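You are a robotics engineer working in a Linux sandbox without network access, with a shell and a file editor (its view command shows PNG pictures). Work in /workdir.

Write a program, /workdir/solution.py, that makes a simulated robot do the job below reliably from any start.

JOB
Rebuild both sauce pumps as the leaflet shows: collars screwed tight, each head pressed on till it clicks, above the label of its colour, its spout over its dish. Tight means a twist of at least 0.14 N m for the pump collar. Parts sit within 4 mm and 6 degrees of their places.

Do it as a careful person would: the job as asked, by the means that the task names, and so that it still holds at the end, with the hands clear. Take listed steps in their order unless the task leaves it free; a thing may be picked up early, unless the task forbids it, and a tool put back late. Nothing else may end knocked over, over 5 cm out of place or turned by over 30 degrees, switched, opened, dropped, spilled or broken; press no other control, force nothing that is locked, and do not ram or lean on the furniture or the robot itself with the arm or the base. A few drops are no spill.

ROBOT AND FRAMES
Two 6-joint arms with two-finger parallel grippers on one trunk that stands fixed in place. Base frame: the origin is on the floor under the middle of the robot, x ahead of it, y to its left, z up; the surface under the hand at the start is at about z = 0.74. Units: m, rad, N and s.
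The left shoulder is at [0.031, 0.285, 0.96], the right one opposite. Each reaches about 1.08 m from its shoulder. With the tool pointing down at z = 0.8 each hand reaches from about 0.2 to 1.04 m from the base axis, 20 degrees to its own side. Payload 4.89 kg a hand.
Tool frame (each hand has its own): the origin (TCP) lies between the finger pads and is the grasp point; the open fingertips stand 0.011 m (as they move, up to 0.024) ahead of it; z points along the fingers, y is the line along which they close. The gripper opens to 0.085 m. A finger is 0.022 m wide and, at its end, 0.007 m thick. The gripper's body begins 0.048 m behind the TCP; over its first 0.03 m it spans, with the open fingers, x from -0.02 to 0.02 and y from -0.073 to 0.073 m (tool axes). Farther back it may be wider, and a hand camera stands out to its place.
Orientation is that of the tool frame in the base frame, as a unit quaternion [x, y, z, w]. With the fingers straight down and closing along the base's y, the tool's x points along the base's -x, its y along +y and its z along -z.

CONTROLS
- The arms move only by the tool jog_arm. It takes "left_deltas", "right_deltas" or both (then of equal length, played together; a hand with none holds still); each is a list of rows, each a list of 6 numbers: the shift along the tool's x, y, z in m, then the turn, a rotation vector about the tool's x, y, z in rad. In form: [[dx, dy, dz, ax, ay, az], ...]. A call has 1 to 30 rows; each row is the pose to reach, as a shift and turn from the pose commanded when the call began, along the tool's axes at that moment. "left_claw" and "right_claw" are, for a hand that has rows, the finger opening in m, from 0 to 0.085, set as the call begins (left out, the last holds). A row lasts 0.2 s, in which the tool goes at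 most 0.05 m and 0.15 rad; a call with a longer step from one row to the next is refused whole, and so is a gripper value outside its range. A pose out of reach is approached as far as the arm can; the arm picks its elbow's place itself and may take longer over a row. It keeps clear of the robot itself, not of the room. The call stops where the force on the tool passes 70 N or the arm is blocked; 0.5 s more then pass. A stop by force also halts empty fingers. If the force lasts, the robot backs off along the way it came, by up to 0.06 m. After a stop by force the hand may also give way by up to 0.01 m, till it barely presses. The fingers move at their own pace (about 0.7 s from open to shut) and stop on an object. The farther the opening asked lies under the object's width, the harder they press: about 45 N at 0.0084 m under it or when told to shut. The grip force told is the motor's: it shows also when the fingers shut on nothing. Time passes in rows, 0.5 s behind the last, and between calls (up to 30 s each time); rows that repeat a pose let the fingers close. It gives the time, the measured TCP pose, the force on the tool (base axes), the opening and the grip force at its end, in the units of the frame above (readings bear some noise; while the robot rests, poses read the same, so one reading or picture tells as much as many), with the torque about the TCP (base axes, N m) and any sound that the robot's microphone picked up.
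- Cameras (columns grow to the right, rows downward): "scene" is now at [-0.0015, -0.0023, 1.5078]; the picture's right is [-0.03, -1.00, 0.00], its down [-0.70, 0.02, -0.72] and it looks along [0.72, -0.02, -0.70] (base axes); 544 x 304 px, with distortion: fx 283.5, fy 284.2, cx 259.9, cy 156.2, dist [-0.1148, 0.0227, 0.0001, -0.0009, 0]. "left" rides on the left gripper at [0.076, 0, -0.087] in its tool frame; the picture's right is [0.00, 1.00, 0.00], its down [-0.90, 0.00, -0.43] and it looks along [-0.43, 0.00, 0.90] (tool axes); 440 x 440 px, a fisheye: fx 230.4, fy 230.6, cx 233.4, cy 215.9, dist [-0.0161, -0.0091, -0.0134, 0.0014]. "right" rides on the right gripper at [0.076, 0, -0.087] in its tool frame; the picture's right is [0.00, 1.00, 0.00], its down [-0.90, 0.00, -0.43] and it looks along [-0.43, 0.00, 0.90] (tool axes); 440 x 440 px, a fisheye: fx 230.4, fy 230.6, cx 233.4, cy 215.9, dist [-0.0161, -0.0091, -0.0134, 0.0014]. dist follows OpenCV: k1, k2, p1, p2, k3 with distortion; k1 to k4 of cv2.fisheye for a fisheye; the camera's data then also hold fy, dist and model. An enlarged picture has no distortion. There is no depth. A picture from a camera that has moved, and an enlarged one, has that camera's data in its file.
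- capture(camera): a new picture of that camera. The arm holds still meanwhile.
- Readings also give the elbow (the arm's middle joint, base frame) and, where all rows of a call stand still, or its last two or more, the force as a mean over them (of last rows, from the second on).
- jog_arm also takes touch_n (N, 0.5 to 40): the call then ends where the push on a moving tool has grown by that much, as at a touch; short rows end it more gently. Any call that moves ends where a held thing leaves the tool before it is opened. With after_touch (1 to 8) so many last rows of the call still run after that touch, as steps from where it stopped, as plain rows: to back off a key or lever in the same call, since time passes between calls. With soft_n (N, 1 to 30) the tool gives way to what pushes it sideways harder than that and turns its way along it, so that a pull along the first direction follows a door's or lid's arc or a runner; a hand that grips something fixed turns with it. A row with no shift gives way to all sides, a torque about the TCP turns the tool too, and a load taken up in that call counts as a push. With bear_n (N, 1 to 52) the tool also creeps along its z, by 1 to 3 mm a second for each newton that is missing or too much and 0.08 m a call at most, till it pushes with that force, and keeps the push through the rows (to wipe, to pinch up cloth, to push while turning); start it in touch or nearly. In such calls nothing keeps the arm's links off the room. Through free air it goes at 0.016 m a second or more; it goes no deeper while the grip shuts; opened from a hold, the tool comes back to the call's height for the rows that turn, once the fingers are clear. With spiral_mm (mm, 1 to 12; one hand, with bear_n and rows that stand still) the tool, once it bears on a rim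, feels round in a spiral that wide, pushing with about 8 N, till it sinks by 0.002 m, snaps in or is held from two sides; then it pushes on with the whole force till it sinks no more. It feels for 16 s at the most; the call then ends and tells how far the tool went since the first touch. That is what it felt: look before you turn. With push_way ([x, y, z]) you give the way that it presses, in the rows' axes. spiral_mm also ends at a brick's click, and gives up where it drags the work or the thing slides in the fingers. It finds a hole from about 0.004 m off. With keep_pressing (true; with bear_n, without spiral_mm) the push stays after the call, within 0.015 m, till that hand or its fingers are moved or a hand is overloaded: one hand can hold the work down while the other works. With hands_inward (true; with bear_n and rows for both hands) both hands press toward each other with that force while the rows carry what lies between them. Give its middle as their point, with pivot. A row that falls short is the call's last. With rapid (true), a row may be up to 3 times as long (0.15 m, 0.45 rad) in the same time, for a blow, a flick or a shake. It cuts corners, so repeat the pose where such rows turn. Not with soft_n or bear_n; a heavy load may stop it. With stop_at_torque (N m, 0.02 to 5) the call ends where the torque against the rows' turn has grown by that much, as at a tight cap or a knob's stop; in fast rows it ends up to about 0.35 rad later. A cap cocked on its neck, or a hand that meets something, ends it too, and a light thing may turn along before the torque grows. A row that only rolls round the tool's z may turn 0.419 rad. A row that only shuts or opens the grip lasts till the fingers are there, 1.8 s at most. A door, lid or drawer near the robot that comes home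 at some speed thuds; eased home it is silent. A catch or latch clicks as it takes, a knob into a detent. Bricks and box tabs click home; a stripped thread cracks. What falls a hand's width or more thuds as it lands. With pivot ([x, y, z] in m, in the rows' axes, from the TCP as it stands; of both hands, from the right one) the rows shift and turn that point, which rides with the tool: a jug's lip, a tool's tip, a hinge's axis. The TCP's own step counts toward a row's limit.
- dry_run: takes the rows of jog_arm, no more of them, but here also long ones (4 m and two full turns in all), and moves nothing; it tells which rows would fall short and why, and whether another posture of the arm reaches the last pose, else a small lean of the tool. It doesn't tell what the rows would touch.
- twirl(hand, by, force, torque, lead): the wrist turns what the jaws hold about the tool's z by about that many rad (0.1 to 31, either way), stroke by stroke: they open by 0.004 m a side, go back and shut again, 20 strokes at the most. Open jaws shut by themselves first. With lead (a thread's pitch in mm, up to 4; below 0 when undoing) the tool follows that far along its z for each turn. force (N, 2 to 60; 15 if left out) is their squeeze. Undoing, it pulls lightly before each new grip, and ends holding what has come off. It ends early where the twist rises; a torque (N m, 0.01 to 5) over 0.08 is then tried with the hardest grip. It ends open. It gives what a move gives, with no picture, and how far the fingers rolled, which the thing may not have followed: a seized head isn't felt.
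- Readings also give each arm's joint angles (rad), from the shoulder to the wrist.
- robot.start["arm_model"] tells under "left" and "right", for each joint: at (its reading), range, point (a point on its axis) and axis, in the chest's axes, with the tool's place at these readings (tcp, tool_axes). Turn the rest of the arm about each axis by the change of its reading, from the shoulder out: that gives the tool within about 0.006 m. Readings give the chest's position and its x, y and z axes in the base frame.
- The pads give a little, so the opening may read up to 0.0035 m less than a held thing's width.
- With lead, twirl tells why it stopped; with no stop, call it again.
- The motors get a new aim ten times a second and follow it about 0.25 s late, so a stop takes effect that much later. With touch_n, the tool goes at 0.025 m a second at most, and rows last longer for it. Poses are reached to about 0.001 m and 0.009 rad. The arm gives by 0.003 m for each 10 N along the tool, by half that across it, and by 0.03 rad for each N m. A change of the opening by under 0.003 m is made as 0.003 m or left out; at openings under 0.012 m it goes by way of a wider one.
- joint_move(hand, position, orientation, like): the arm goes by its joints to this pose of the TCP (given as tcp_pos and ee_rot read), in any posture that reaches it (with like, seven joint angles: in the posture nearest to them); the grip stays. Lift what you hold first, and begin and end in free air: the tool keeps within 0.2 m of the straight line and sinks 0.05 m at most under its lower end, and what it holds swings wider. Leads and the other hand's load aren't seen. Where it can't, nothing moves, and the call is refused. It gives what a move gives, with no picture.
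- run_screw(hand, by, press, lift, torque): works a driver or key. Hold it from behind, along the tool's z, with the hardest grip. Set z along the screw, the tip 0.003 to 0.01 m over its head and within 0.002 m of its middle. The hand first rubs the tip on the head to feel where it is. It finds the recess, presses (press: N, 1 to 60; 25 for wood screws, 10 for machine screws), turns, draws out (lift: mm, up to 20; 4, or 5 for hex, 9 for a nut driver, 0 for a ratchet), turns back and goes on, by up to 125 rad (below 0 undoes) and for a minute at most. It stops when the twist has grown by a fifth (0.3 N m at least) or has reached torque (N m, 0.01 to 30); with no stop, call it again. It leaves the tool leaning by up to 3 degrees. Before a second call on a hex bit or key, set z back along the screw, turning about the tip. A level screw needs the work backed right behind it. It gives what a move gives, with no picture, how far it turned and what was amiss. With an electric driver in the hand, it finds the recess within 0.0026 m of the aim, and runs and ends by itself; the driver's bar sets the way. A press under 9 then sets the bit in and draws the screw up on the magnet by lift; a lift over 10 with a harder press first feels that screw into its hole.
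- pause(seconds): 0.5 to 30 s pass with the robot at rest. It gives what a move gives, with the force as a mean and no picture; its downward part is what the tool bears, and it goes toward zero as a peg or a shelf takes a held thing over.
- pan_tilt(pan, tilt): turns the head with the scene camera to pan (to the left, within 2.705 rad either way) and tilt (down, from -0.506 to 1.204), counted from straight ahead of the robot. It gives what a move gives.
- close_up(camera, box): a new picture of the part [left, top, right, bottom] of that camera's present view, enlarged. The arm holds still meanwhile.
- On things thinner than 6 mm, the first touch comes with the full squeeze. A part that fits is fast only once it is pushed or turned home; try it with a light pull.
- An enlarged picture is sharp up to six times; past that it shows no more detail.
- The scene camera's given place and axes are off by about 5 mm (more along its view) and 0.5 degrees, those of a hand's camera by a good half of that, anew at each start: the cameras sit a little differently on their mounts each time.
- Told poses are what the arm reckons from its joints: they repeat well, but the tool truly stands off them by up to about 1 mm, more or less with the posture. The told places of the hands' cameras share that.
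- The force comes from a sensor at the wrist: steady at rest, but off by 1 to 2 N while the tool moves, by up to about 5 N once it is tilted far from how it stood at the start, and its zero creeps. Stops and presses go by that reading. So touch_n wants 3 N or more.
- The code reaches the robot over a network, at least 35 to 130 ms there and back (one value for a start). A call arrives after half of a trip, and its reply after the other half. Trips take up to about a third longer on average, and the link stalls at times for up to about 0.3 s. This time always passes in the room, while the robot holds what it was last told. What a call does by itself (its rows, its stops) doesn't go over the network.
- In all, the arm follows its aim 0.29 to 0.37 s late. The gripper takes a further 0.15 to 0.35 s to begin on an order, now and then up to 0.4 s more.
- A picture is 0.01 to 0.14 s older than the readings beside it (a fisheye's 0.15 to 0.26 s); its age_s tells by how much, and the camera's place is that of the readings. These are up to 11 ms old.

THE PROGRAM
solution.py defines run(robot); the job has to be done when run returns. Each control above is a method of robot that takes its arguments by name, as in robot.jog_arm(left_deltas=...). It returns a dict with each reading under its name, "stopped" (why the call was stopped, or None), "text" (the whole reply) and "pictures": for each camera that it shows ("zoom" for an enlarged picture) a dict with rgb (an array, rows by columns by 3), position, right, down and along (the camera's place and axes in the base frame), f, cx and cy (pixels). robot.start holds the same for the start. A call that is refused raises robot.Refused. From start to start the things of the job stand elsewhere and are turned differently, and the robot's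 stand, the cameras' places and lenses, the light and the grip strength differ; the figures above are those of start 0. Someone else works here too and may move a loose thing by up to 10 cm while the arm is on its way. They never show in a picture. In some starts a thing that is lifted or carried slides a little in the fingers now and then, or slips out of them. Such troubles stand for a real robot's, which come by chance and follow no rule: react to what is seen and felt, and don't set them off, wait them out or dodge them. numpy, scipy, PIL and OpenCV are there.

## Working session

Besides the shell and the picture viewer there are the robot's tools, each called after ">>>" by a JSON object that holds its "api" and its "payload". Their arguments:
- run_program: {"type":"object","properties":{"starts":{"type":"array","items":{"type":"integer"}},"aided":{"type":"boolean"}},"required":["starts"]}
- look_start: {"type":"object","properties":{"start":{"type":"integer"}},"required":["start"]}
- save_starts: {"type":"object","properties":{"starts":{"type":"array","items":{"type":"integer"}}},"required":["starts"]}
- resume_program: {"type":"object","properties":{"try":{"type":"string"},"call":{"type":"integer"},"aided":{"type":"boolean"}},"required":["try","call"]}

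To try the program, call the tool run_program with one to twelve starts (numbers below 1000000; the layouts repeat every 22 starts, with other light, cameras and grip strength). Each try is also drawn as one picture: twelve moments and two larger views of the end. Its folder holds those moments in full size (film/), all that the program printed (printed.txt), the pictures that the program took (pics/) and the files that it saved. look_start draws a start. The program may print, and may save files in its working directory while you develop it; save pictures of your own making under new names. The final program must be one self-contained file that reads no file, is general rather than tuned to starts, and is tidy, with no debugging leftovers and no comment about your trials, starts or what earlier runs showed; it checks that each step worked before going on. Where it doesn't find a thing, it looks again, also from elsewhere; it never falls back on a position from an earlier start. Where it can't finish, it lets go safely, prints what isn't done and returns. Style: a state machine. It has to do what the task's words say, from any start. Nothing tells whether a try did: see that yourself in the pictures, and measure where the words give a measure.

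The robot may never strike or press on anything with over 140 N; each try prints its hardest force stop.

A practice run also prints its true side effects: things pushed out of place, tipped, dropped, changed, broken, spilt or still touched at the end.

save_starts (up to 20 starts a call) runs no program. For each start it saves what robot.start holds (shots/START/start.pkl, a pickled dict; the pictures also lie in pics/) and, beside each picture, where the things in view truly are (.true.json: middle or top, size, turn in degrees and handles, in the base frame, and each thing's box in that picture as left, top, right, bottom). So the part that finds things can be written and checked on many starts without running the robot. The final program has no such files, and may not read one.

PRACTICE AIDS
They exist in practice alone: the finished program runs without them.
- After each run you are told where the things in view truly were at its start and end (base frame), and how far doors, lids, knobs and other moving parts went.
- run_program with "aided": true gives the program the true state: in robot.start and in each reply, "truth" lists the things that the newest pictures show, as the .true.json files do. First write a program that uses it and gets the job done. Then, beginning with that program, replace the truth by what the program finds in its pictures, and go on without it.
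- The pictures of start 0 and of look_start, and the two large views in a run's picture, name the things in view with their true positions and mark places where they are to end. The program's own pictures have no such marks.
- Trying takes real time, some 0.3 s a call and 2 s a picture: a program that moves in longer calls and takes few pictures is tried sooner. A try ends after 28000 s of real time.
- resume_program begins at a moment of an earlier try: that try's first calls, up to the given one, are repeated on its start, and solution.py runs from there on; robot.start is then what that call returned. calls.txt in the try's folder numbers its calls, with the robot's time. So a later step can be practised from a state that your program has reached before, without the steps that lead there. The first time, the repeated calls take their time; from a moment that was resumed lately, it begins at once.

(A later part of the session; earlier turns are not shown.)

```bash
cd /workdir && cat src/g_plan.py
```

```text
# ---------------------------------------------------------------------------------------------
# How the parts are held and where they go
# ---------------------------------------------------------------------------------------------

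class Grip(NamedTuple):
    """A place to hold a thing, in millimetres: the point between the pads, the width there, how
    far the fingertips pass that point, and the directions that the hand may face."""
    point: tuple
    width: float
    bite: float
    spins: tuple = tuple(np.arange(24) * FULL / 24)
    cost: float = 0.0


ACROSS_Y, ACROSS_X = (0.0, HALF), (QUARTER, -QUARTER)
FALLEN_ONLY = 1.0
HEAD_GRIPS = [Grip((0, 0, 38), 40, 7), Grip((0, 0, 41.5), 40, 5, cost=0.3), Grip((0, 0, 8), 22, 6, cost=FALLEN_ONLY)]
GRIPS = {
    "stand": [Grip((0, y, 94), 20, 12, ACROSS_X) for y in (10, 36, 62)]
    + [Grip((x, y, 94), 9, 12, ACROSS_Y, 0.3) for x in (-56, -36, 36, 56) for y in (-26.5, 98.5)]
    + [Grip((x, y, 94), 10, 12, ACROSS_X, 0.3) for x in (-107, 107) for y in (15, 45)],
    "dish": [Grip((0, 0, 15), 52, 9), Grip((0, 0, 5), 48, 4, cost=FALLEN_ONLY)],
    "lid": [Grip((0, 0, 19.5), 48, 6.5, ACROSS_Y)] + [Grip((0, y, 19.5), 40, 6.5, ACROSS_X, 1.5) for y in (-21.5, 21.5)],
    "barrel": [Grip((0, 0, 110), 30, 12), Grip((0, 0, 114), 30, 8, cost=0.15), Grip((0, 0, 60), 31, 10, cost=FALLEN_ONLY)],
    "ball": [Grip((0, 0, 8), 16, 5.5)],
    "spring": [Grip((0, 0, 41), 22.5, 9)],
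    "piston": [Grip((0, 0, 75), 12, 13), Grip((0, 0, 45), 12, 8, cost=0.6)],
    "collar": [Grip((0, 0, 10.5), 42, 7), Grip((0, 0, 5), 42, 4, cost=FALLEN_ONLY)],
    "red head": HEAD_GRIPS,
    "cream head": HEAD_GRIPS,
}
FINGER_ROOM = 12 * MM
STAND_OFF = 0.05
RIM = 143 * MM
COLLAR_STEP, HEAD_STEP = 8, 9
IN_BORE = ("ball", "spring")
LIFT = 0.035


class Grasp:
    """A tool pose in a thing's frame: a grip, turned about the thing's axis and pitched about the closing line."""

    def __init__(self, kind, grip, spin, pitch, bite, slide):
        self.kind, self.pitch, self.width = kind, pitch, grip.width * MM
        self.opening = self.width + FINGER_ROOM
        self.pivot = pose(np.multiply(grip.point, MM)) @ turn_z(spin)
        self.tool = self.pivot @ turn_y(pitch) @ POINTING_DOWN @ pose((slide * MM, 0, bite * MM - fingertips(self.width)))
        self.cost = grip.cost + 1.6 * abs(pitch) + 0.05 * abs(slide) + 0.1 * (grip.bite - bite)

    def fits(self):
        """Whether the fingers meet the thing with their pads alone."""
        skin = local(self.tool, self.kind.shape.skin)
        return gripper(self.opening).gap(skin, 2 * MM) > 1.5 * MM and gripper(self.width + 2 * MM).gap(skin, 2 * MM) > 0.2 * MM


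@functools.lru_cache(maxsize=None)
def grasps(kind, upright):
    """The grasps for a thing that stands, or for one that does not; cheapest first."""
    pitches = (0.17, 0.35, 0.52, 0.7, 0.87, 1.05) if upright else (0.35, 0.52, 0.7, 0.87, 1.05, 1.3, 1.57, 1.9, 2.2, 2.4, 2.6)
    grips = [grip for grip in GRIPS[kind.name] if grip.cost != FALLEN_ONLY or not upright]
    found = [Grasp(kind, grip, spin, sign * pitch, bite, slide) for grip in grips for spin in grip.spins
             for pitch in pitches for sign in (1, -1)
             for bite, slide in ((grip.bite, 0), (grip.bite, 5), (grip.bite, -5), (4, 6), (4, -6))]
    found += [Grasp(kind, grip, spin, 0.0, grip.bite, 0) for grip in grips for spin in grip.spins]
    return sorted(found, key=lambda grasp: grasp.cost)


class Seat:
    """Where a part belongs on the stand; heights are given in millimetres over the table.

    The part comes in from above at the entry and rests at the height; one that is screwed or
    pressed on goes down further, to its home. The guide is the seat whose part shows the way
    in. Without one the stand does.
    """

    def __init__(self, step, name, side, y, entry, height, home=None, guide=None):
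        self.step, self.kind, self.side, self.guide = step, KINDS[name], side, guide
        self.offset = pose(np.array([56 * side, y, height]) * MM)
        self.entry, self.height, self.home = (TABLE + level * MM for level in (entry, height, home or height))
        self.part, self.fastened, self.done = None, False, False

    def __str__(self):
        return f"{self.kind.name} of the {'right' if self.side > 0 else 'left'} pump"


def pump_seats(side):
    """One pump's seats, numbered by the leaflet's steps. The head's colour waits for the label."""
    lid = Seat(3, "lid", side, 36, 105, 98)
    barrel = Seat(4, "barrel", side, 36, 124, 21, guide=lid)
    piston = Seat(7, "piston", side, 36, 143, 95, guide=barrel)
    return [Seat(2, "dish", side, -66.5, 105, 12), lid, barrel, Seat(5, "ball", side, 36, 143, 27, guide=barrel),
            Seat(6, "spring", side, 36, 143, 45, guide=barrel), piston,
            Seat(COLLAR_STEP, "collar", side, 36, 184, 138, 130, piston), Seat(HEAD_STEP, "cream head", side, 36, 184, 177.5, 170, piston)]


class World:
    """What is known of the table top and the things on it. Fallen kinds may be found any way up."""

    def __init__(self):
        self.things, self.doubted, self.fallen, self.top = [], [], set(), None
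        self.seats = sorted(pump_seats(-1) + pump_seats(1), key=lambda seat: seat.step)

    @property
    def stand(self):
        return next(thing for thing in self.things if thing.kind.name == "stand")

    def seated(self):
        return [seat.part for seat in self.seats if seat.part]

    def loose(self):
        return [thing for thing in self.things if thing.kind.name in GRIPS and thing not in [self.stand, *self.seated()]]

    def others(self, *without):
        return [thing for thing in self.things if thing not in without]

    def cloud(self, *without):
        return np.concatenate([thing.skin() for thing in self.others(*without)] + [np.zeros((0, 3))])

    def hints(self, kind):
        """Poses that are worth a look for a kind: where it was last, and the free seats that it may have dropped into."""
        step = min(seat.step for seat in self.seats if not seat.done)
        return ([thing.pose for thing in self.loose() if thing.kind is kind]
                + [self.stand.pose @ seat.offset for seat in self.seats
                   if seat.kind is kind and seat.step == step and not seat.part and kind.name not in IN_BORE])

    def trust(self, thing):
        """A credit for turning up as it was seen before, a debit for where it was sought in vain."""
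        seen, doubted = (sum(other.kind is thing.kind and length(other.centre() - thing.centre()) < 0.008
                             and abs(lean(other.pose) - lean(thing.pose)) < 0.5 for other in others)
                         for others in (self.things, self.doubted))
        return -0.08 * doubted if doubted else 0.04 * seen

    def move_stand(self, at):
        change = at @ inverse(self.stand.pose)
        for thing in [self.stand, *self.seated()]:
            thing.pose = rigid(change @ thing.pose)


# ---------------------------------------------------------------------------------------------
# Planning
# ---------------------------------------------------------------------------------------------

class Plan(NamedTuple):
    """Take a thing from where it is to a goal pose: in a seat, or else on the table."""
    cost: float
    thing: Thing
    hand: str
    grasp: Grasp
    goal: np.ndarray
    seat: Seat = None


class Picker(NamedTuple):
    """The grasps on offer, cheapest first, and what each costs for a hand."""
    grasps: list
    cost: object


def backed(tool, distance=STAND_OFF):
    return tool @ lift(-distance)


def at_height(at, height):
    return lift(height - at[2, 3]) @ at


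def distance(start, goal):
    """How far apart two poses are, with a turn counted by the arc at a finger's length."""
    return length(goal[:3, 3] - start[:3, 3]) + 0.1 * length(rotation_vector(inverse(start) @ goal))


def headings(period):
    return [turn_z(angle) for angle in np.arange(0, FULL - 0.01, period or FULL / 24)]


def let_go_height(seat, goal, tool, width):
    """The seat's height, unless the fingers have to stop above the barrel's rim."""
    if seat.guide is None or seat.guide.kind.name != "barrel":
        return seat.height
    return max(seat.height, TABLE + RIM + 2 * MM + goal[2, 3] - gripper(width).moved(tool).bottom())


class Planner:
    """Chooses grasps, places and routes that the arms can reach and that keep clear of things."""

    def __init__(self, world, arms):
        self.world, self.arms = world, arms
        self.failures = Counter()

    def gap(self, hand, tool, body, cloud, limit):
        return (body.moved(tool) + self.arms[hand].links(tool)).gap(cloud, limit)

    def crowding(self, hand, tools, opening, cloud):
        """A cost for passing near things; infinite for touching them."""
        gap = 8 * MM
        for tool in tools:
            gap = min(gap, self.gap(hand, tool, gripper(opening) + CAMERA_BODY, cloud, gap))
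            if gap < 1.4 * MM:
                return math.inf
        return 1.5 * (1 - gap / (8 * MM)) ** 2

    def stop_cost(self, hand, grasp, tool, floor, rise, cloud, flattest=0.4):
        """The cost of standing at a tool pose and of leaving it, both straight up and backwards."""
        if tool[2, 2] > -flattest:
            return math.inf
        cost = max(self.arms[hand].strain(at) for at in (tool, backed(tool), lift(rise) @ tool))
        headroom = (gripper(grasp.width) + CAMERA_BODY).moved(tool).bottom() - floor
        if cost == math.inf or headroom < MM or not grasp.fits:
            return math.inf
        cost += 0.5 * max(0.0, 0.8 + tool[2, 2]) + max(0.0, 2 - headroom / MM)
        tools = [tool, backed(tool, STAND_OFF / 2), backed(tool), lift(rise / 2) @ tool, lift(rise) @ tool]
        return cost + self.crowding(hand, tools, grasp.opening, cloud)

    def picker(self, thing):
        """The ways to take hold of a thing where it is."""
        floor = thing.solids().bottom()
        cloud = self.world.cloud(thing)
        cloud = cloud[cloud[:, 2] > floor + 2 * MM]
        around = solids_of(self.world.others(thing), thing.centre(), 0.15)

        @functools.lru_cache(maxsize=None)
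        def cost(hand, grasp):
            tool = thing.pose @ grasp.tool
            total = self.stop_cost(hand, grasp, tool, floor, LIFT, cloud)
            if total < math.inf:
                total += 2 * around.hide((backed(tool) @ CAMERA)[:3, 3], thing.skin()[::25] + 3 * MM * UP).mean()
            return grasp.cost + total + 0.5 * self.failures[hand, grasp]
        return Picker(grasps(thing.kind, is_upright(thing.pose)), cost)

    def carry(self, thing, picker, goals, seat=None, steepest=math.pi, bound=math.inf):
        """The cheapest way to take a thing to one of the goal poses."""
        cloud, known, best = self.world.cloud(thing), {}, None
        for grasp in picker.grasps:
            if grasp.cost + 0.2 >= bound:
                break
            for hand in HANDS if abs(grasp.pitch) <= steepest else ():
                for goal in goals if picker.cost(hand, grasp) + 0.1 < bound else ():
                    tool = goal @ grasp.tool
                    key = hand, (np.round(tool, 4) + 0.0).tobytes()
                    if key not in known:
                        drop = let_go_height(seat, goal, tool, grasp.width) - goal[2, 3] if seat else 0.0
                        rise = seat.entry + 0.012 - goal[2, 3] - drop if seat else LIFT
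                        known[key] = self.stop_cost(hand, grasp, lift(drop) @ tool, TABLE, rise, cloud)
                    if picker.cost(hand, grasp) + known[key] < bound:
                        bound = picker.cost(hand, grasp) + known[key]
                        best = Plan(bound, thing, hand, grasp, goal, seat)
        return best

    def to_seat(self, part, picker, seat, bound=math.inf):
        goals = [self.world.stand.pose @ seat.offset @ turn for turn in headings(part.kind.period)]
        return self.carry(part, picker, goals, seat, 0.4 if seat.kind.name in ("dish", "collar") else 0.55, bound)

    def spots(self, part, keep_clear, border=0.08):
        """Free places on the table, the roomiest and most central first, and clear of its edge if possible."""
        grid = np.array([(x, y) for x in np.arange(0.56, 0.95, 0.015) for y in np.arange(-0.62, 0.62, 0.015)])
        room = cKDTree(np.concatenate([self.world.cloud(part), *keep_clear])[:, :2]).query(grid)[0]
        inside = np.array([inset(self.world.top, point) for point in grid])
        cost = (np.maximum(0.075 - room, 0) * 25 + np.maximum(border - inside, 0) * 15 + np.abs(grid[:, 1]) * 1.5
                + np.maximum(grid[:, 0] - 0.72, 0) * 4)
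        chosen = []
        for index in np.argsort(cost):
            if room[index] > 0.036 and inside[index] > 0.035 and all(length(grid[index] - spot) > 0.06 for spot in chosen):
                chosen.append(grid[index])
        return chosen

    def to_table(self, part, picker, keep_clear=(), seats=(), may_lie=True):
        """Stand a part on the table, from where it can go to one of the seats; else lay it where it can be stood up."""
        cloud = np.concatenate([self.world.cloud(part), *keep_clear])
        if is_upside_down(part.pose):
            return self.turn_over(part, picker, cloud, self.spots(part, keep_clear, 0.13)[:8])
        standing = headings(ROUND)
        lying = pose((*-part.centre()[:2], -part.solids().bottom())) @ part.pose
        lying = [turn_z(math.pi + angle - math.atan2(lying[1, 2], lying[0, 2])) @ lying for angle in (0, 0.5, -0.5, 1, -1)]
        spots = self.spots(part, keep_clear, 0.08 if is_upright(part.pose) else 0.12)[:14 if may_lie else 4]
        for rests in [standing] + [lying] * (may_lie and not is_upright(part.pose)):
            for spot in spots:
                goals = [goal for goal in (pose((*spot, TABLE)) @ rest for rest in rests)
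                         if part.shape.solids.moved(goal).gap(cloud, 0.012) >= 0.012
                         and inset(self.world.top, place(goal, part.kind.centre)) > 0.03]
                plan = self.carry(part, picker, goals)
                if plan and (not seats or self.leads_on(plan, seats)):
                    return plan
        return None

    def turn_over(self, part, picker, cloud, spots):
        """Bring a part that is upside down so far round that it tips on to its foot or its side when let go."""
        picks = sorted(((picker.cost(hand, grasp), hand, grasp) for grasp in picker.grasps for hand in HANDS),
                       key=lambda pick: pick[0])
        tilt, best = 0.95 if part.kind.period == ROUND else 1.4, None
        for spot in spots:
            for (cost, hand, grasp), turn in itertools.product(picks[:150], headings(ROUND)[::2]):
                goal = pose((*spot, 0)) @ turn @ turn_y(-math.copysign(tilt, grasp.pitch)) @ inverse(grasp.pivot)
                foot = part.shape.solids.moved(goal).bottom()
                fall = max(0.0, foot + 8 * MM - (gripper(grasp.opening) + CAMERA_BODY).moved(goal @ grasp.tool).bottom())
                goal, cost = lift(TABLE + fall - foot) @ goal, cost + 50 * fall
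                if cost < (best.cost if best else math.inf) and part.shape.solids.moved(goal).gap(cloud, 0.02) >= 0.02:
                    cost += self.stop_cost(hand, grasp, goal @ grasp.tool, TABLE, LIFT, cloud, flattest=0.05)
                    if cost < (best.cost if best else math.inf):
                        best = Plan(cost, part, hand, grasp, goal)
            if best:
                return best
        return None

    def leads_on(self, plan, seats):
        """Whether a part could go on towards one of the seats from a plan's goal."""
        part, before = plan.thing, plan.thing.pose
        part.pose = plan.goal
        picker = self.picker(part)
        onward = (any(self.to_seat(part, picker, seat, 3.0) for seat in seats)
                  or not is_upright(part.pose) and self.to_table(part, picker, seats=seats, may_lie=False))
        part.pose = before
        return bool(onward)

    def covers(self, part):
        """The loose things that hang over a part."""
        lifted = [part.solids().moved(lift(height)).grown(-MM) for height in (0.01, 0.025, 0.04)]
        return [other for other in self.world.loose() if other is not part
                and min(solids.gap(other.skin(), MM) for solids in lifted) < 0]

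    def clear_away(self, parts, keep_clear):
        for part in parts:
            plan = None if self.covers(part) else self.to_table(part, self.picker(part), keep_clear)
            if plan:
                return plan
        covering = [other for part in parts for other in self.covers(part) if other not in parts]
        return self.clear_away(covering + parts, keep_clear) if covering else None

    def next_move(self, seats):
        """The best move towards filling one of the seats: direct, by way of the table, or clearing the way."""
        parts = [part for part in self.world.loose() if any(seat.kind is part.kind for seat in seats)]
        for part in parts:
            if part.kind.name == "spring" and part.pose[:3, 2] @ unit(part.centre() * (1, 1, 0)) > 0.3:
                part.pose = part.pose @ turned_about(part.kind.centre, turn_y(HALF))
        pickers = {part: self.picker(part) for part in parts if not self.covers(part)}
        best = None
        for (part, picker), seat in itertools.product(pickers.items(), seats):
            if seat.kind is part.kind:
                best = self.to_seat(part, picker, seat, best.cost if best else 4.0) or best
        for part, picker in pickers.items():
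            best = best or self.to_table(part, picker, seats=[seat for seat in seats if seat.kind is part.kind])
        for part in parts:
            near = [other for other in self.world.loose() if other is not part
                    and part.solids().gap(other.skin(), 0.1) < 0.1]
            near.sort(key=lambda other: (other not in self.covers(part), part.solids().gap(other.skin(), 0.1)))
            best = best or self.clear_away(near, [part.skin() + (dx, dy, 0) for dx in (-0.04, 0.04) for dy in (-0.04, 0.04)])
        return best

    def fastening(self, seat):
        """The easiest grasp on a part that sits in its seat; a collar is taken from straight above."""
        picker = self.picker(seat.part)
        plans = [Plan(picker.cost(hand, grasp), seat.part, hand, grasp, seat.part.pose, seat)
                 for grasp in picker.grasps if abs(grasp.pitch) <= 0.55 * (seat.step == HEAD_STEP) for hand in HANDS]
        return min((plan for plan in plans if plan.cost < math.inf), key=lambda plan: plan.cost, default=None)

    def viewpoint(self, hand, eye, target):
        """The easiest tool pose that brings a hand's camera to the eye and the target into its view."""
        cloud, best = self.world.cloud(), None
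        facing = pose(eye) @ between(-UP, target - eye) @ POINTING_DOWN
        for spin, ahead in itertools.product(np.arange(24) * FULL / 24, (0.0, 0.2, 0.4)):
            tool = facing @ turn_z(spin) @ turn_x(-ahead) @ inverse(hand.mount)
            cost = hand.arm.strain(tool) + 2 * (1 + tool[2, 2]) + 0.1 * length(rotation_vector(inverse(hand.tool) @ tool))
            if cost < (best[0] if best else math.inf) and self.is_clear(hand.name, [tool], hand.body(), cloud, 0.012):
                best = cost, tool

    def works_at(self, stand):
        """Whether some hand can point straight down at each dish and pump of a stand."""
        stops = [(side * 56 * MM, y * MM, z * MM) for side in (1, -1) for y, z in ((-66.5, 145), (36, 232))]
        return all(any(arm.strain(pose(point) @ POINTING_DOWN, 0.36) < math.inf for arm in self.arms.values())
                   for point in place(stand, stops))

    def stand_move(self):
        """The shortest slide that brings the stand within reach, or first the removal of a part in its way."""
        stand, loose = self.world.stand, self.world.loose()
        block = box((-112, 112), (-103, 103), (0, 105))
        fixed = self.world.cloud(stand, *loose, *self.world.seated())
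        shifts = [np.array([x, y, 0.0]) for x in np.arange(-0.24, 0.01, 0.01) for y in np.arange(-0.2, 0.201, 0.01)]
        options = []
        for shift in [shift for shift in sorted(shifts, key=length) if self.works_at(pose(shift) @ stand.pose)][:160:2]:
            swept = sum((block.moved(pose(shift * share) @ stand.pose) for share in (0.2, 0.4, 0.6, 0.8, 1)), NOTHING)
            if swept.gap(fixed, 0.01) >= min(0.01, block.moved(stand.pose).gap(fixed, 0.01)):
                blockers = [part for part in loose
                            if swept.gap(part.skin(), 0.012) < min(0.012, block.moved(stand.pose).gap(part.skin(), 0.012))]
                options.append((length(shift) + 0.03 * len(blockers), shift, swept, blockers))
        picker = self.picker(stand)
        for _, shift, swept, blockers in sorted(options, key=lambda option: option[0])[:12]:
            def pull_cost(hand, grasp):
                lever = np.cross(place(stand.pose, grasp.pivot[:3, 3] - (0, 0.02, 0)) - stand.pose[:3, 3], unit(shift))[2]
                return picker.cost(hand, grasp) + 15 * abs(lever)
            plan = (self.clear_away(blockers, [swept.grown(0.02).skin(0.015)]) if blockers
                    else self.carry(stand, Picker(picker.grasps, pull_cost), [pose(shift) @ stand.pose], steepest=0.75))
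            if plan:
                return plan
        return None

    def is_clear(self, hand, path, body, cloud, margin):
        return (all(self.arms[hand].strain(tool, 0.2) < math.inf for tool in path)
                and all(self.gap(hand, tool, body, cloud, margin) >= margin and body.moved(tool).bottom() > TABLE + margin
                        for tool in path))

    def slack(self, hand, tool, body, cloud):
        """The margin that can be asked for on the way to or from a tight place."""
        return min(4 * MM, self.gap(hand, tool, body, cloud, 5 * MM) - MM, body.moved(tool).bottom() - TABLE - MM)

    def is_passable(self, hand, start, corners, goal, body, cloud, margin):
        """Whether the way through the corners keeps the margin, and its first and last leg what they can of it."""
        line = self.arms[hand].line
        across = corners[:1] + [tool for leg in zip(corners, corners[1:]) for tool in line(*leg, 0.03)]
        return (self.is_clear(hand, across, body, cloud, margin)
                and self.is_clear(hand, line(start, corners[0], 0.015), body, cloud, self.slack(hand, start, body, cloud))
                and self.is_clear(hand, line(corners[-1], goal, 0.015)[:-1], body, cloud, self.slack(hand, goal, body, cloud)))

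    def route(self, hand, start, goal, body, cloud):
        """Corners of a way to the goal: straight if that is free, else up, across and down."""
        arm = self.arms[hand]
        slack = min(self.slack(hand, end, body, cloud) for end in (start, goal))
        margin = min(0.018, slack + 0.08 * max(0.0, distance(start, goal) - 0.03))
        if self.is_clear(hand, arm.line(start, goal, 0.02), body, cloud, margin):
            return [goal]
        vias = itertools.product(np.arange(0, 0.3, 0.03), (0, 0.04, 0.09, 0.16))
        for rise, pull in sorted(vias, key=lambda via: via[0] + 2 * via[1]):
            corners = []
            for end in (start, goal):
                inward = unit((arm.base - end[:3, 3]) * (1, 1, 0))
                corner = at_height(end, max(start[2, 3], goal[2, 3]) + rise)
                corners.append(pose(inward * pull) @ corner if arm.solve(corner)[2] < 0.8 else corner)
            if self.is_passable(hand, start, corners, goal, body, cloud, 0.018):
                return corners + [goal]
        return None

    def lift_off(self, hand, tool, body, cloud):
        """Where to lift a load to: out of what it sits in, and inward if it is near the table's edge."""
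        point, top = tool[:3, 3], self.world.top
        inward = unit(np.array([inset(top, point + step) - inset(top, point - step) for step in 0.05 * np.eye(3)]))
        slanted = pose(LIFT * UP + inward * np.clip(0.1 - inset(top, point), 0, 0.045)) @ tool
        if self.is_clear(hand, self.arms[hand].line(tool, slanted, 0.012), body, cloud, 4 * MM):
            return slanted
        lifted = [lift(height) @ tool for height in np.arange(LIFT, 0.15, 0.02)]
        return next((at for at in lifted if self.is_clear(hand, [at], body, cloud, 2 * MM)), lifted[0])

    def low_route(self, hand, start, goal, body, cloud):
        """A way for a load that keeps it low and away from the table's edge, so that a slip does little harm."""
        straight = [start] + self.arms[hand].line(start, goal, 0.02)
        aside = np.cross(UP, unit((goal - start)[:3, 3] * (1, 1, 0)))
        best, least = None, math.inf
        for detour in (0.0, 0.05, -0.05, 0.1, -0.1, 0.16, -0.16):
            way = [pose(aside * detour * math.sin(angle)) @ tool
                   for tool, angle in zip(straight, np.linspace(0, math.pi, len(straight)))]
            way = [lift(TABLE + LIFT - body.moved(tool).bottom()) @ tool for tool in way]
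            rises = [next((rise for rise in np.arange(0, 0.3, 0.015)
                           if self.is_clear(hand, [lift(rise) @ tool], body, cloud, 0.014)), 1.0) for tool in way]
            rises = grey_closing(maximum_filter1d(rises, 3), 5)
            way = [lift(rise) @ tool for rise, tool in zip(rises, way)]
            points = np.array([tool[:3, 3] for tool in way])
            exposure = 1 + 4 * np.clip(1 - np.array([inset(self.world.top, point) for point in points]) / 0.15, 0, 2)
            risk = ((LIFT + rises) * exposure)[1:] @ (length(np.diff(points, axis=0)) + 0.005)
            if risk < least and self.is_passable(hand, start, way, goal, body, cloud, 8 * MM):
                best, least = way + [goal], risk
        return best
```

```bash
cd /workdir && cat src/a_geom.py src/b_solids.py src/c_shapes.py
```

```text
import copy
import enum
import functools
import itertools
import math
from collections import Counter
from typing import NamedTuple

import cv2
import numpy as np
from scipy.ndimage import grey_closing, maximum_filter1d
from scipy.spatial import cKDTree
from scipy.spatial.transform import Rotation

MM = 0.001
UP = np.array([0.0, 0.0, 1.0])
HANDS = ("left", "right")


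# ---------------------------------------------------------------------------------------------
# Rigid poses, as 4 x 4 matrices
# ---------------------------------------------------------------------------------------------

def pose(shift=(0, 0, 0), turn=(0, 0, 0)):
    out = np.eye(4)
    out[:3, :3] = cv2.Rodrigues(np.asarray(turn, float))[0]
    out[:3, 3] = shift
    return out


def frame(origin, x, y, z):
    out = np.eye(4)
    out[:3] = np.column_stack([x, y, z, origin])
    return out


def turn_x(angle):
    return pose(turn=(angle, 0, 0))


def turn_y(angle):
    return pose(turn=(0, angle, 0))


def turn_z(angle):
    return pose(turn=(0, 0, angle))


def lift(height):
    return pose((0, 0, height))


def inverse(at):
    out = np.eye(4)
    out[:3, :3] = at[:3, :3].T
    out[:3, 3] = -at[:3, 3] @ at[:3, :3]
    return out


def place(at, points):
    return np.asarray(points, float) @ at[:3, :3].T + at[:3, 3]


def local(at, points):
    return (np.asarray(points, float) - at[:3, 3]) @ at[:3, :3]


def rotation_vector(at):
    return Rotation.from_matrix(at[:3, :3]).as_rotvec()


def rigid(at):
    """The pose with its rounding errors taken out."""
    return pose(at[:3, 3], rotation_vector(at))


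def length(vectors):
    return np.linalg.norm(vectors, axis=-1)


def unit(vectors):
    return vectors / (length(vectors)[..., None] + 1e-12)


def wrap(angle, period=2 * math.pi):
    return (angle + period / 2) % period - period / 2


def heading(at):
    return math.atan2(at[1, 0], at[0, 0])


def lean(at):
    return math.acos(min(1.0, max(-1.0, at[2, 2])))


def between(start, end):
    """The smallest rotation that carries one direction into another."""
    axis = np.cross(start, end)
    return pose(turn=unit(axis) * math.atan2(length(axis), np.dot(start, end)))


def turned_about(point, turn):
    return pose(point) @ turn @ pose(-np.asarray(point))


POINTING_DOWN = turn_y(math.pi)
# ---------------------------------------------------------------------------------------------
# Solids and shapes
# ---------------------------------------------------------------------------------------------

class Solids:
    """Boxes and cylinders, each with an optional bore along its own z."""

    def __init__(self, frames, halves, rounds, bores):
        self.frames = np.asarray(frames, float).reshape(-1, 4, 4)
        self.halves = np.asarray(halves, float).reshape(-1, 3)
        self.rounds = np.asarray(rounds, bool)
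        self.bores = np.asarray(bores, float)

    def __add__(self, other):
        return Solids(*(np.concatenate(pair) for pair in zip(vars(self).values(), vars(other).values())))

    def moved(self, at):
        return Solids(at @ self.frames, self.halves, self.rounds, self.bores)

    def grown(self, margin):
        return Solids(self.frames, np.maximum(self.halves + margin, 0), self.rounds,
                      np.where(self.bores > 0, self.bores - margin, 0))

    def _inside(self, points):
        return (points[None] - self.frames[:, None, :3, 3]) @ self.frames[:, :3, :3]

    def distance(self, points):
        """Signed distance of each point from the nearest solid, with the bores taken as filled."""
        inside = self._inside(points)
        over = np.abs(inside) - self.halves[:, None]
        over[self.rounds, :, 0] = length(inside[self.rounds, :, :2]) - self.halves[self.rounds, :1]
        over[self.rounds, :, 1] = -1.0
        return (length(np.maximum(over, 0)) + np.minimum(over.max(axis=2), 0)).min(axis=0, initial=1.0)

    def gap(self, points, limit):
        """The least distance from the points, or the limit if none comes nearer."""
        centre = self.frames[:, :3, 3]
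        extent = (np.abs(self.frames[:, :3, :3]) * self.halves[:, None]).sum(axis=2) + limit
        for axis in (2, 1, 0):
            values = points[:, axis]
            points = points[(values > (centre - extent)[:, axis].min()) & (values < (centre + extent)[:, axis].max())]
        near = (np.abs(points - centre[:, None]) < extent[:, None]).all(axis=2)
        which = near.any(axis=1)
        close = Solids(self.frames[which], self.halves[which], self.rounds[which], self.bores[which])
        return close.distance(points[near.any(axis=0)]).min(initial=limit)

    def bottom(self):
        """Height of the lowest point."""
        sag = np.abs(self.frames[:, 2, :3]) * self.halves
        across = np.where(self.rounds, np.hypot(sag[:, 0], sag[:, 1]), sag[:, 0] + sag[:, 1])
        return (self.frames[:, 2, 3] - across - sag[:, 2]).min()

    def hide(self, eye, points):
        """Which of the points cannot be seen from the eye."""
        start = self._inside(points)
        way = self._inside(eye[None]) - start + 1e-9
        half = self.halves[:, None]
        ends = np.stack([(-half - start) / way, (half - start) / way])
        enter, leave = ends.min(axis=0).max(axis=2), ends.max(axis=0).min(axis=2)
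        rate = (way[..., :2] ** 2).sum(axis=2)
        middle = -(start[..., :2] * way[..., :2]).sum(axis=2) / rate
        miss = (start[..., :2] ** 2).sum(axis=2) / rate - middle ** 2
        outer = np.where(self.rounds[:, None], np.sqrt(np.maximum(half[..., 0] ** 2 / rate - miss, 0)), np.inf)
        inner = np.sqrt(np.maximum(self.bores[:, None] ** 2 / rate - miss, 0))
        enter = np.maximum(np.maximum(enter, middle - outer), 0)
        leave = np.minimum(np.minimum(leave, middle + outer), 1)
        return ((enter < leave) & ((enter < middle - inner) | (leave > middle + inner))).any(axis=0)

    def skin(self, spacing=4 * MM):
        """Points spread over the outer surfaces."""
        out = []
        for at, half, is_round in zip(self.frames, self.halves, self.rounds):
            axes = [np.linspace(-1, 1, 2 + int(2 * h / spacing)) for h in half]
            grid = np.stack(np.meshgrid(*axes), axis=-1).reshape(-1, 3)
            grid = grid[np.abs(grid).max(axis=1) == 1]
            if is_round:
                grid[:, :2] = unit(grid[:, :2]) * np.abs(grid[:, :2]).max(axis=1, keepdims=True)
            out.append(place(at, grid * half))
        return np.concatenate(out)


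NOTHING = Solids([], [], [], [])


def box(x, y, z, bore=0.0):
    """A box over three ranges, in millimetres like all dimensions of shapes."""
    spans = np.array([x, y, z], float) * MM
    return Solids(pose(spans.mean(axis=1)), np.ptp(spans, axis=1) / 2, [False], [bore * MM])


def tube(radius, z, bore=0.0, at=(0, 0)):
    half = np.array([radius, radius, abs(z[1] - z[0]) / 2])
    return Solids(pose(np.array([*at, sum(z) / 2]) * MM), half * MM, [True], [bore * MM])


def bar(start, end, radius):
    way = np.subtract(end, start).astype(float)
    return tube(radius, (0, length(way))).moved(pose(np.multiply(start, MM)) @ between(UP, way))


def edge(points, tangents, wire):
    """Rows of point, tangent and wire radius. A wire shows as a contour on either side."""
    sides = (wire, -wire) if wire else (0.0,)
    return np.concatenate([np.column_stack([points * MM, unit(tangents), np.full(len(points), side * MM)])
                           for side in sides])


def line(start, end, count, wire=0.0):
    way = np.subtract(end, start).astype(float)
    return edge(start + way * ((np.arange(count) + 0.5) / count)[:, None], np.tile(way, (count, 1)), wire)


def oblong(x, y, z, count):
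    corners = [(x[0], y[0], z), (x[1], y[0], z), (x[1], y[1], z), (x[0], y[1], z)]
    return np.concatenate([line(corners[i - 1], corners[i], count) for i in range(4)])


def circle(radius, z, count, wire=0.0, at=(0, 0)):
    angles = (np.arange(count) + 0.5) * 2 * math.pi / count
    cos, sin = np.cos(angles), np.sin(angles)
    return edge(np.column_stack([at[0] + radius * cos, at[1] + radius * sin, np.full(count, z)]),
                np.column_stack([-sin, cos, np.zeros(count)]), wire)


def globe(radius, z, count):
    """A sphere's contour, as wires through its middle in directions that spread evenly."""
    rise, angles = (np.arange(count) + 0.5) / count * 0.6, np.arange(count) * math.pi * (3 - math.sqrt(5))
    flat = np.sqrt(1 - rise ** 2)
    return edge(np.tile((0.0, 0.0, z), (count, 1)), np.column_stack([flat * np.cos(angles), flat * np.sin(angles), rise]), radius)
class Shape:
    """What a thing takes up and the edges it shows, in its own frame: z up, origin underneath."""

    def __init__(self, solids, edges, spacing=4 * MM, **colours):
        self.solids = sum(solids, NOTHING)
        self.edges = np.concatenate(edges)
        self.colours = {name: np.concatenate(rows)[:, :3] for name, rows in colours.items()}
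        self.skin = self.solids.skin(spacing)
        self.core = self.solids.grown(-2.5 * MM).skin(2 * spacing)


def sides(radius, z, count):
    return line((0, 0, z[0]), (0, 0, z[1]), count, radius)


def rack_shape(flip):
    cups = [(21, 33, 17, (31.5 * flip, 75)), (17, 16, 13, (-32.5 * flip, 75)), (9, 11, 6, (-32.5 * flip, 4)),
            (7, 20, 0, (31.5 * flip, 4)), (10, 18, 0, (-32.5 * flip, -71)), (5.5, 32, 0, (-32.5 * flip, -71)),
            (6, 12, 0, (39.5 * flip, -81))]
    return Shape([box((-62, 62), (-102, 102), (0, 8))] + [tube(r, (8, top), bore, at) for r, top, bore, at in cups],
                 [oblong((-61.5, 61.5), (-102, 102), 7, 20)]
                 + [circle(bore or r, top, 16, at=at) for r, top, bore, at in cups],
                 light=[line((0, -20, 8), (0, 60, 8), 3), oblong((-54, 54), (-94, 94), 8, 5)])


def head_shape(colour):
    return Shape([tube(19.8, (30, 43.5)), tube(17.3, (43.5, 46)), tube(11, (0, 30)),
                  bar((0, -11, 21.5), (0, -98, 21.5), 4), bar((0, -98, 21.5), (0, -100, 6), 4)],
                 [circle(17.35, 43.5, 40, 2.5), circle(20, 31.3, 40), sides(20, (32, 43), 4), sides(11, (1, 24), 6),
                  circle(11, 0, 16), circle(7.3, 0, 16), line((0, -14, 21.5), (0, -92, 21.5), 20, 3.95)],
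                 **{colour: [circle(15, 40, 12)]})


def coil_shape(phase):
    """The spring's wire, for close views. Its closed end turns are sampled more densely."""
    turns = np.concatenate([np.arange(0, 1, 1 / 30), np.arange(1, 8, 1 / 10), np.arange(8, 9, 1 / 30)])
    angles, z = turns * 2 * math.pi + phase, np.interp(turns, (0, 1, 8, 9), (1, 3, 47, 49))
    x, y = 10.15 * np.cos(angles), 10.15 * np.sin(angles)
    return Shape([tube(9, (3, 47))], [edge(np.column_stack([x, y, z]), np.column_stack([-y, x, np.gradient(z, angles)]), 0.97)])


DISH = Shape([tube(26.2, (13, 17), 23.7), tube(24.5, (3, 13), 23.2), tube(23.7, (0, 3))],
             [circle(26.2, 17, 48), circle(23.7, 17, 48), circle(21.75, 3.1, 24), circle(23.3, 0.3, 36)],
             dark=[circle(10, 12, 4), circle(20, 15, 10)])
LID = Shape([box((-52, 52), (-64, 64), (7, 10.8), 16), box((-44, 44), (-54, 54), (0, 7), 20),
             box((-20, 20), (19, 24), (11, 26)), box((-20, 20), (-24, -19), (11, 26))],
            [oblong((-52, 52), (-64, 64), 10.8, 24), circle(16, 10.8, 32),
             line((-20, 24, 26), (20, 24, 26), 8), line((-20, -24, 26), (20, -24, 26), 8)],
            light=[circle(35, 11, 4), oblong((-45, 45), (-57, 57), 11, 4)])
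BARREL = Shape([tube(15, (8, 120), 12), tube(14.2, (120, 122), 13.3), tube(11, (0, 8)), box((-18, 18), (-18, 18), (88, 92.7), 12)],
               [circle(14.4, 122.3, 32), circle(13.35, 122.3, 32), oblong((-18, 18), (-18, 18), 92.7, 10),
                sides(15.5, (10, 85), 14), circle(15.5, 7.2, 24), sides(15.2, (95, 118), 4)],
               light=[circle(20, 91, 4)] + [circle(13, z, 4) for z in (15, 45, 110)])
BALL = Shape([tube(7.2, (4, 12)), tube(4.5, (1.2, 14.8)), tube(1.5, (0, 16))], [globe(8, 8, 34)], spot=[circle(3, 9, 4)], glint=[circle(0.5, 13, 4)])
SPRING = Shape([tube(11.2, (0, 49.5), 9.7)],
               [circle(11.1, 49, 32), circle(9.7, 49.5, 32), circle(11.1, 0.8, 32), sides(11.05, (3, 47), 16)],
               wiry=[circle(7, z, 4) for z in (5, 15, 25, 35, 45)])
COILS = [coil_shape(step * math.pi / 5) for step in range(10)]
PISTON = Shape([tube(11.3, (2, 18.7)), tube(9.5, (0, 2)), tube(6, (18.7, 87.3)), tube(4.7, (87.3, 89.3))],
               [circle(4.8, 89.3, 20), circle(5.95, 87.3, 16), circle(11.4, 18.7, 28), circle(11.4, 11, 28), circle(11.7, 7, 28),
                sides(6, (22, 85), 12), sides(11.25, (3, 18), 6)],
               dark=[circle(8.5, 14, 6)], light=[circle(1.5, 87, 3)])
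COLLAR = Shape([tube(20.7, (0, 17.3), 6.6)], [circle(20.95, 17.4, 90), circle(6.7, 17.4, 28), circle(20.95, 0.5, 45), circle(15.5, 0, 36)],
               dark=[circle(11, 17, 6), circle(17, 17, 8)])
CREAM_HEAD, RED_HEAD = head_shape("light"), head_shape("red")
LEAFLET = Shape([box((-210, 210), (0, 3), (3, 297)).moved(turn_x(-0.47)), box((-210, 210), (137, 195), (0, 265))],
                [line((-210, 0, 2), (210, 0, 2), 40)] + [line((x, 0, 2), (x, 60, 120), 8) for x in (-210, 210)],
                spacing=12 * MM, light=[line((-30, y, 2 * y), (x, y, 2 * y), 4) for y in (3, 40) for x in (210, -210)],
                blue=[line((-210, -8, 0), (210, -8, 0), 7)] + [line((x, 0, 0), (x, 30, 0), 5) for x in (-222, 222)])
STAND = Shape([box((-112, 112), (-31, -22), (0, 105)), box((-112, 112), (94, 103), (0, 105)),
               box((-112, -102), (-22, 94), (0, 105)), box((102, 112), (-22, 94), (0, 105)),
               box((-10, 10), (-22, 94), (0, 105)), box((-112, 112), (-103, 94), (0, 12)),
               tube(29.5, (12, 15), 26, (-56, -66.5)), tube(29.5, (12, 15), 26, (56, -66.5))],
              [oblong((-112, 112), (-31, 103), 104.7, 20), oblong((-102, -10), (-22, 94), 104.7, 12),
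               oblong((10, 102), (-22, 94), 104.7, 12), line((-112, -103, 11.5), (112, -103, 11.5), 20),
               line((-112, -103, 11.5), (-112, -31, 11.5), 10), line((112, -103, 11.5), (112, -31, 11.5), 10)]
              + [circle(radius, 14.5, 24, at=(x, -66.5)) for x in (-56, 56) for radius in (26.5, 29.5)],
              spacing=6 * MM, light=[line((0, 0, 105), (0, 90, 105), 5), oblong((-107, 107), (-26.5, 98.5), 105, 5),
                     line((-100, -96, 12), (100, -96, 12), 6)])
RACKS = [rack_shape(1), rack_shape(-1)]
```

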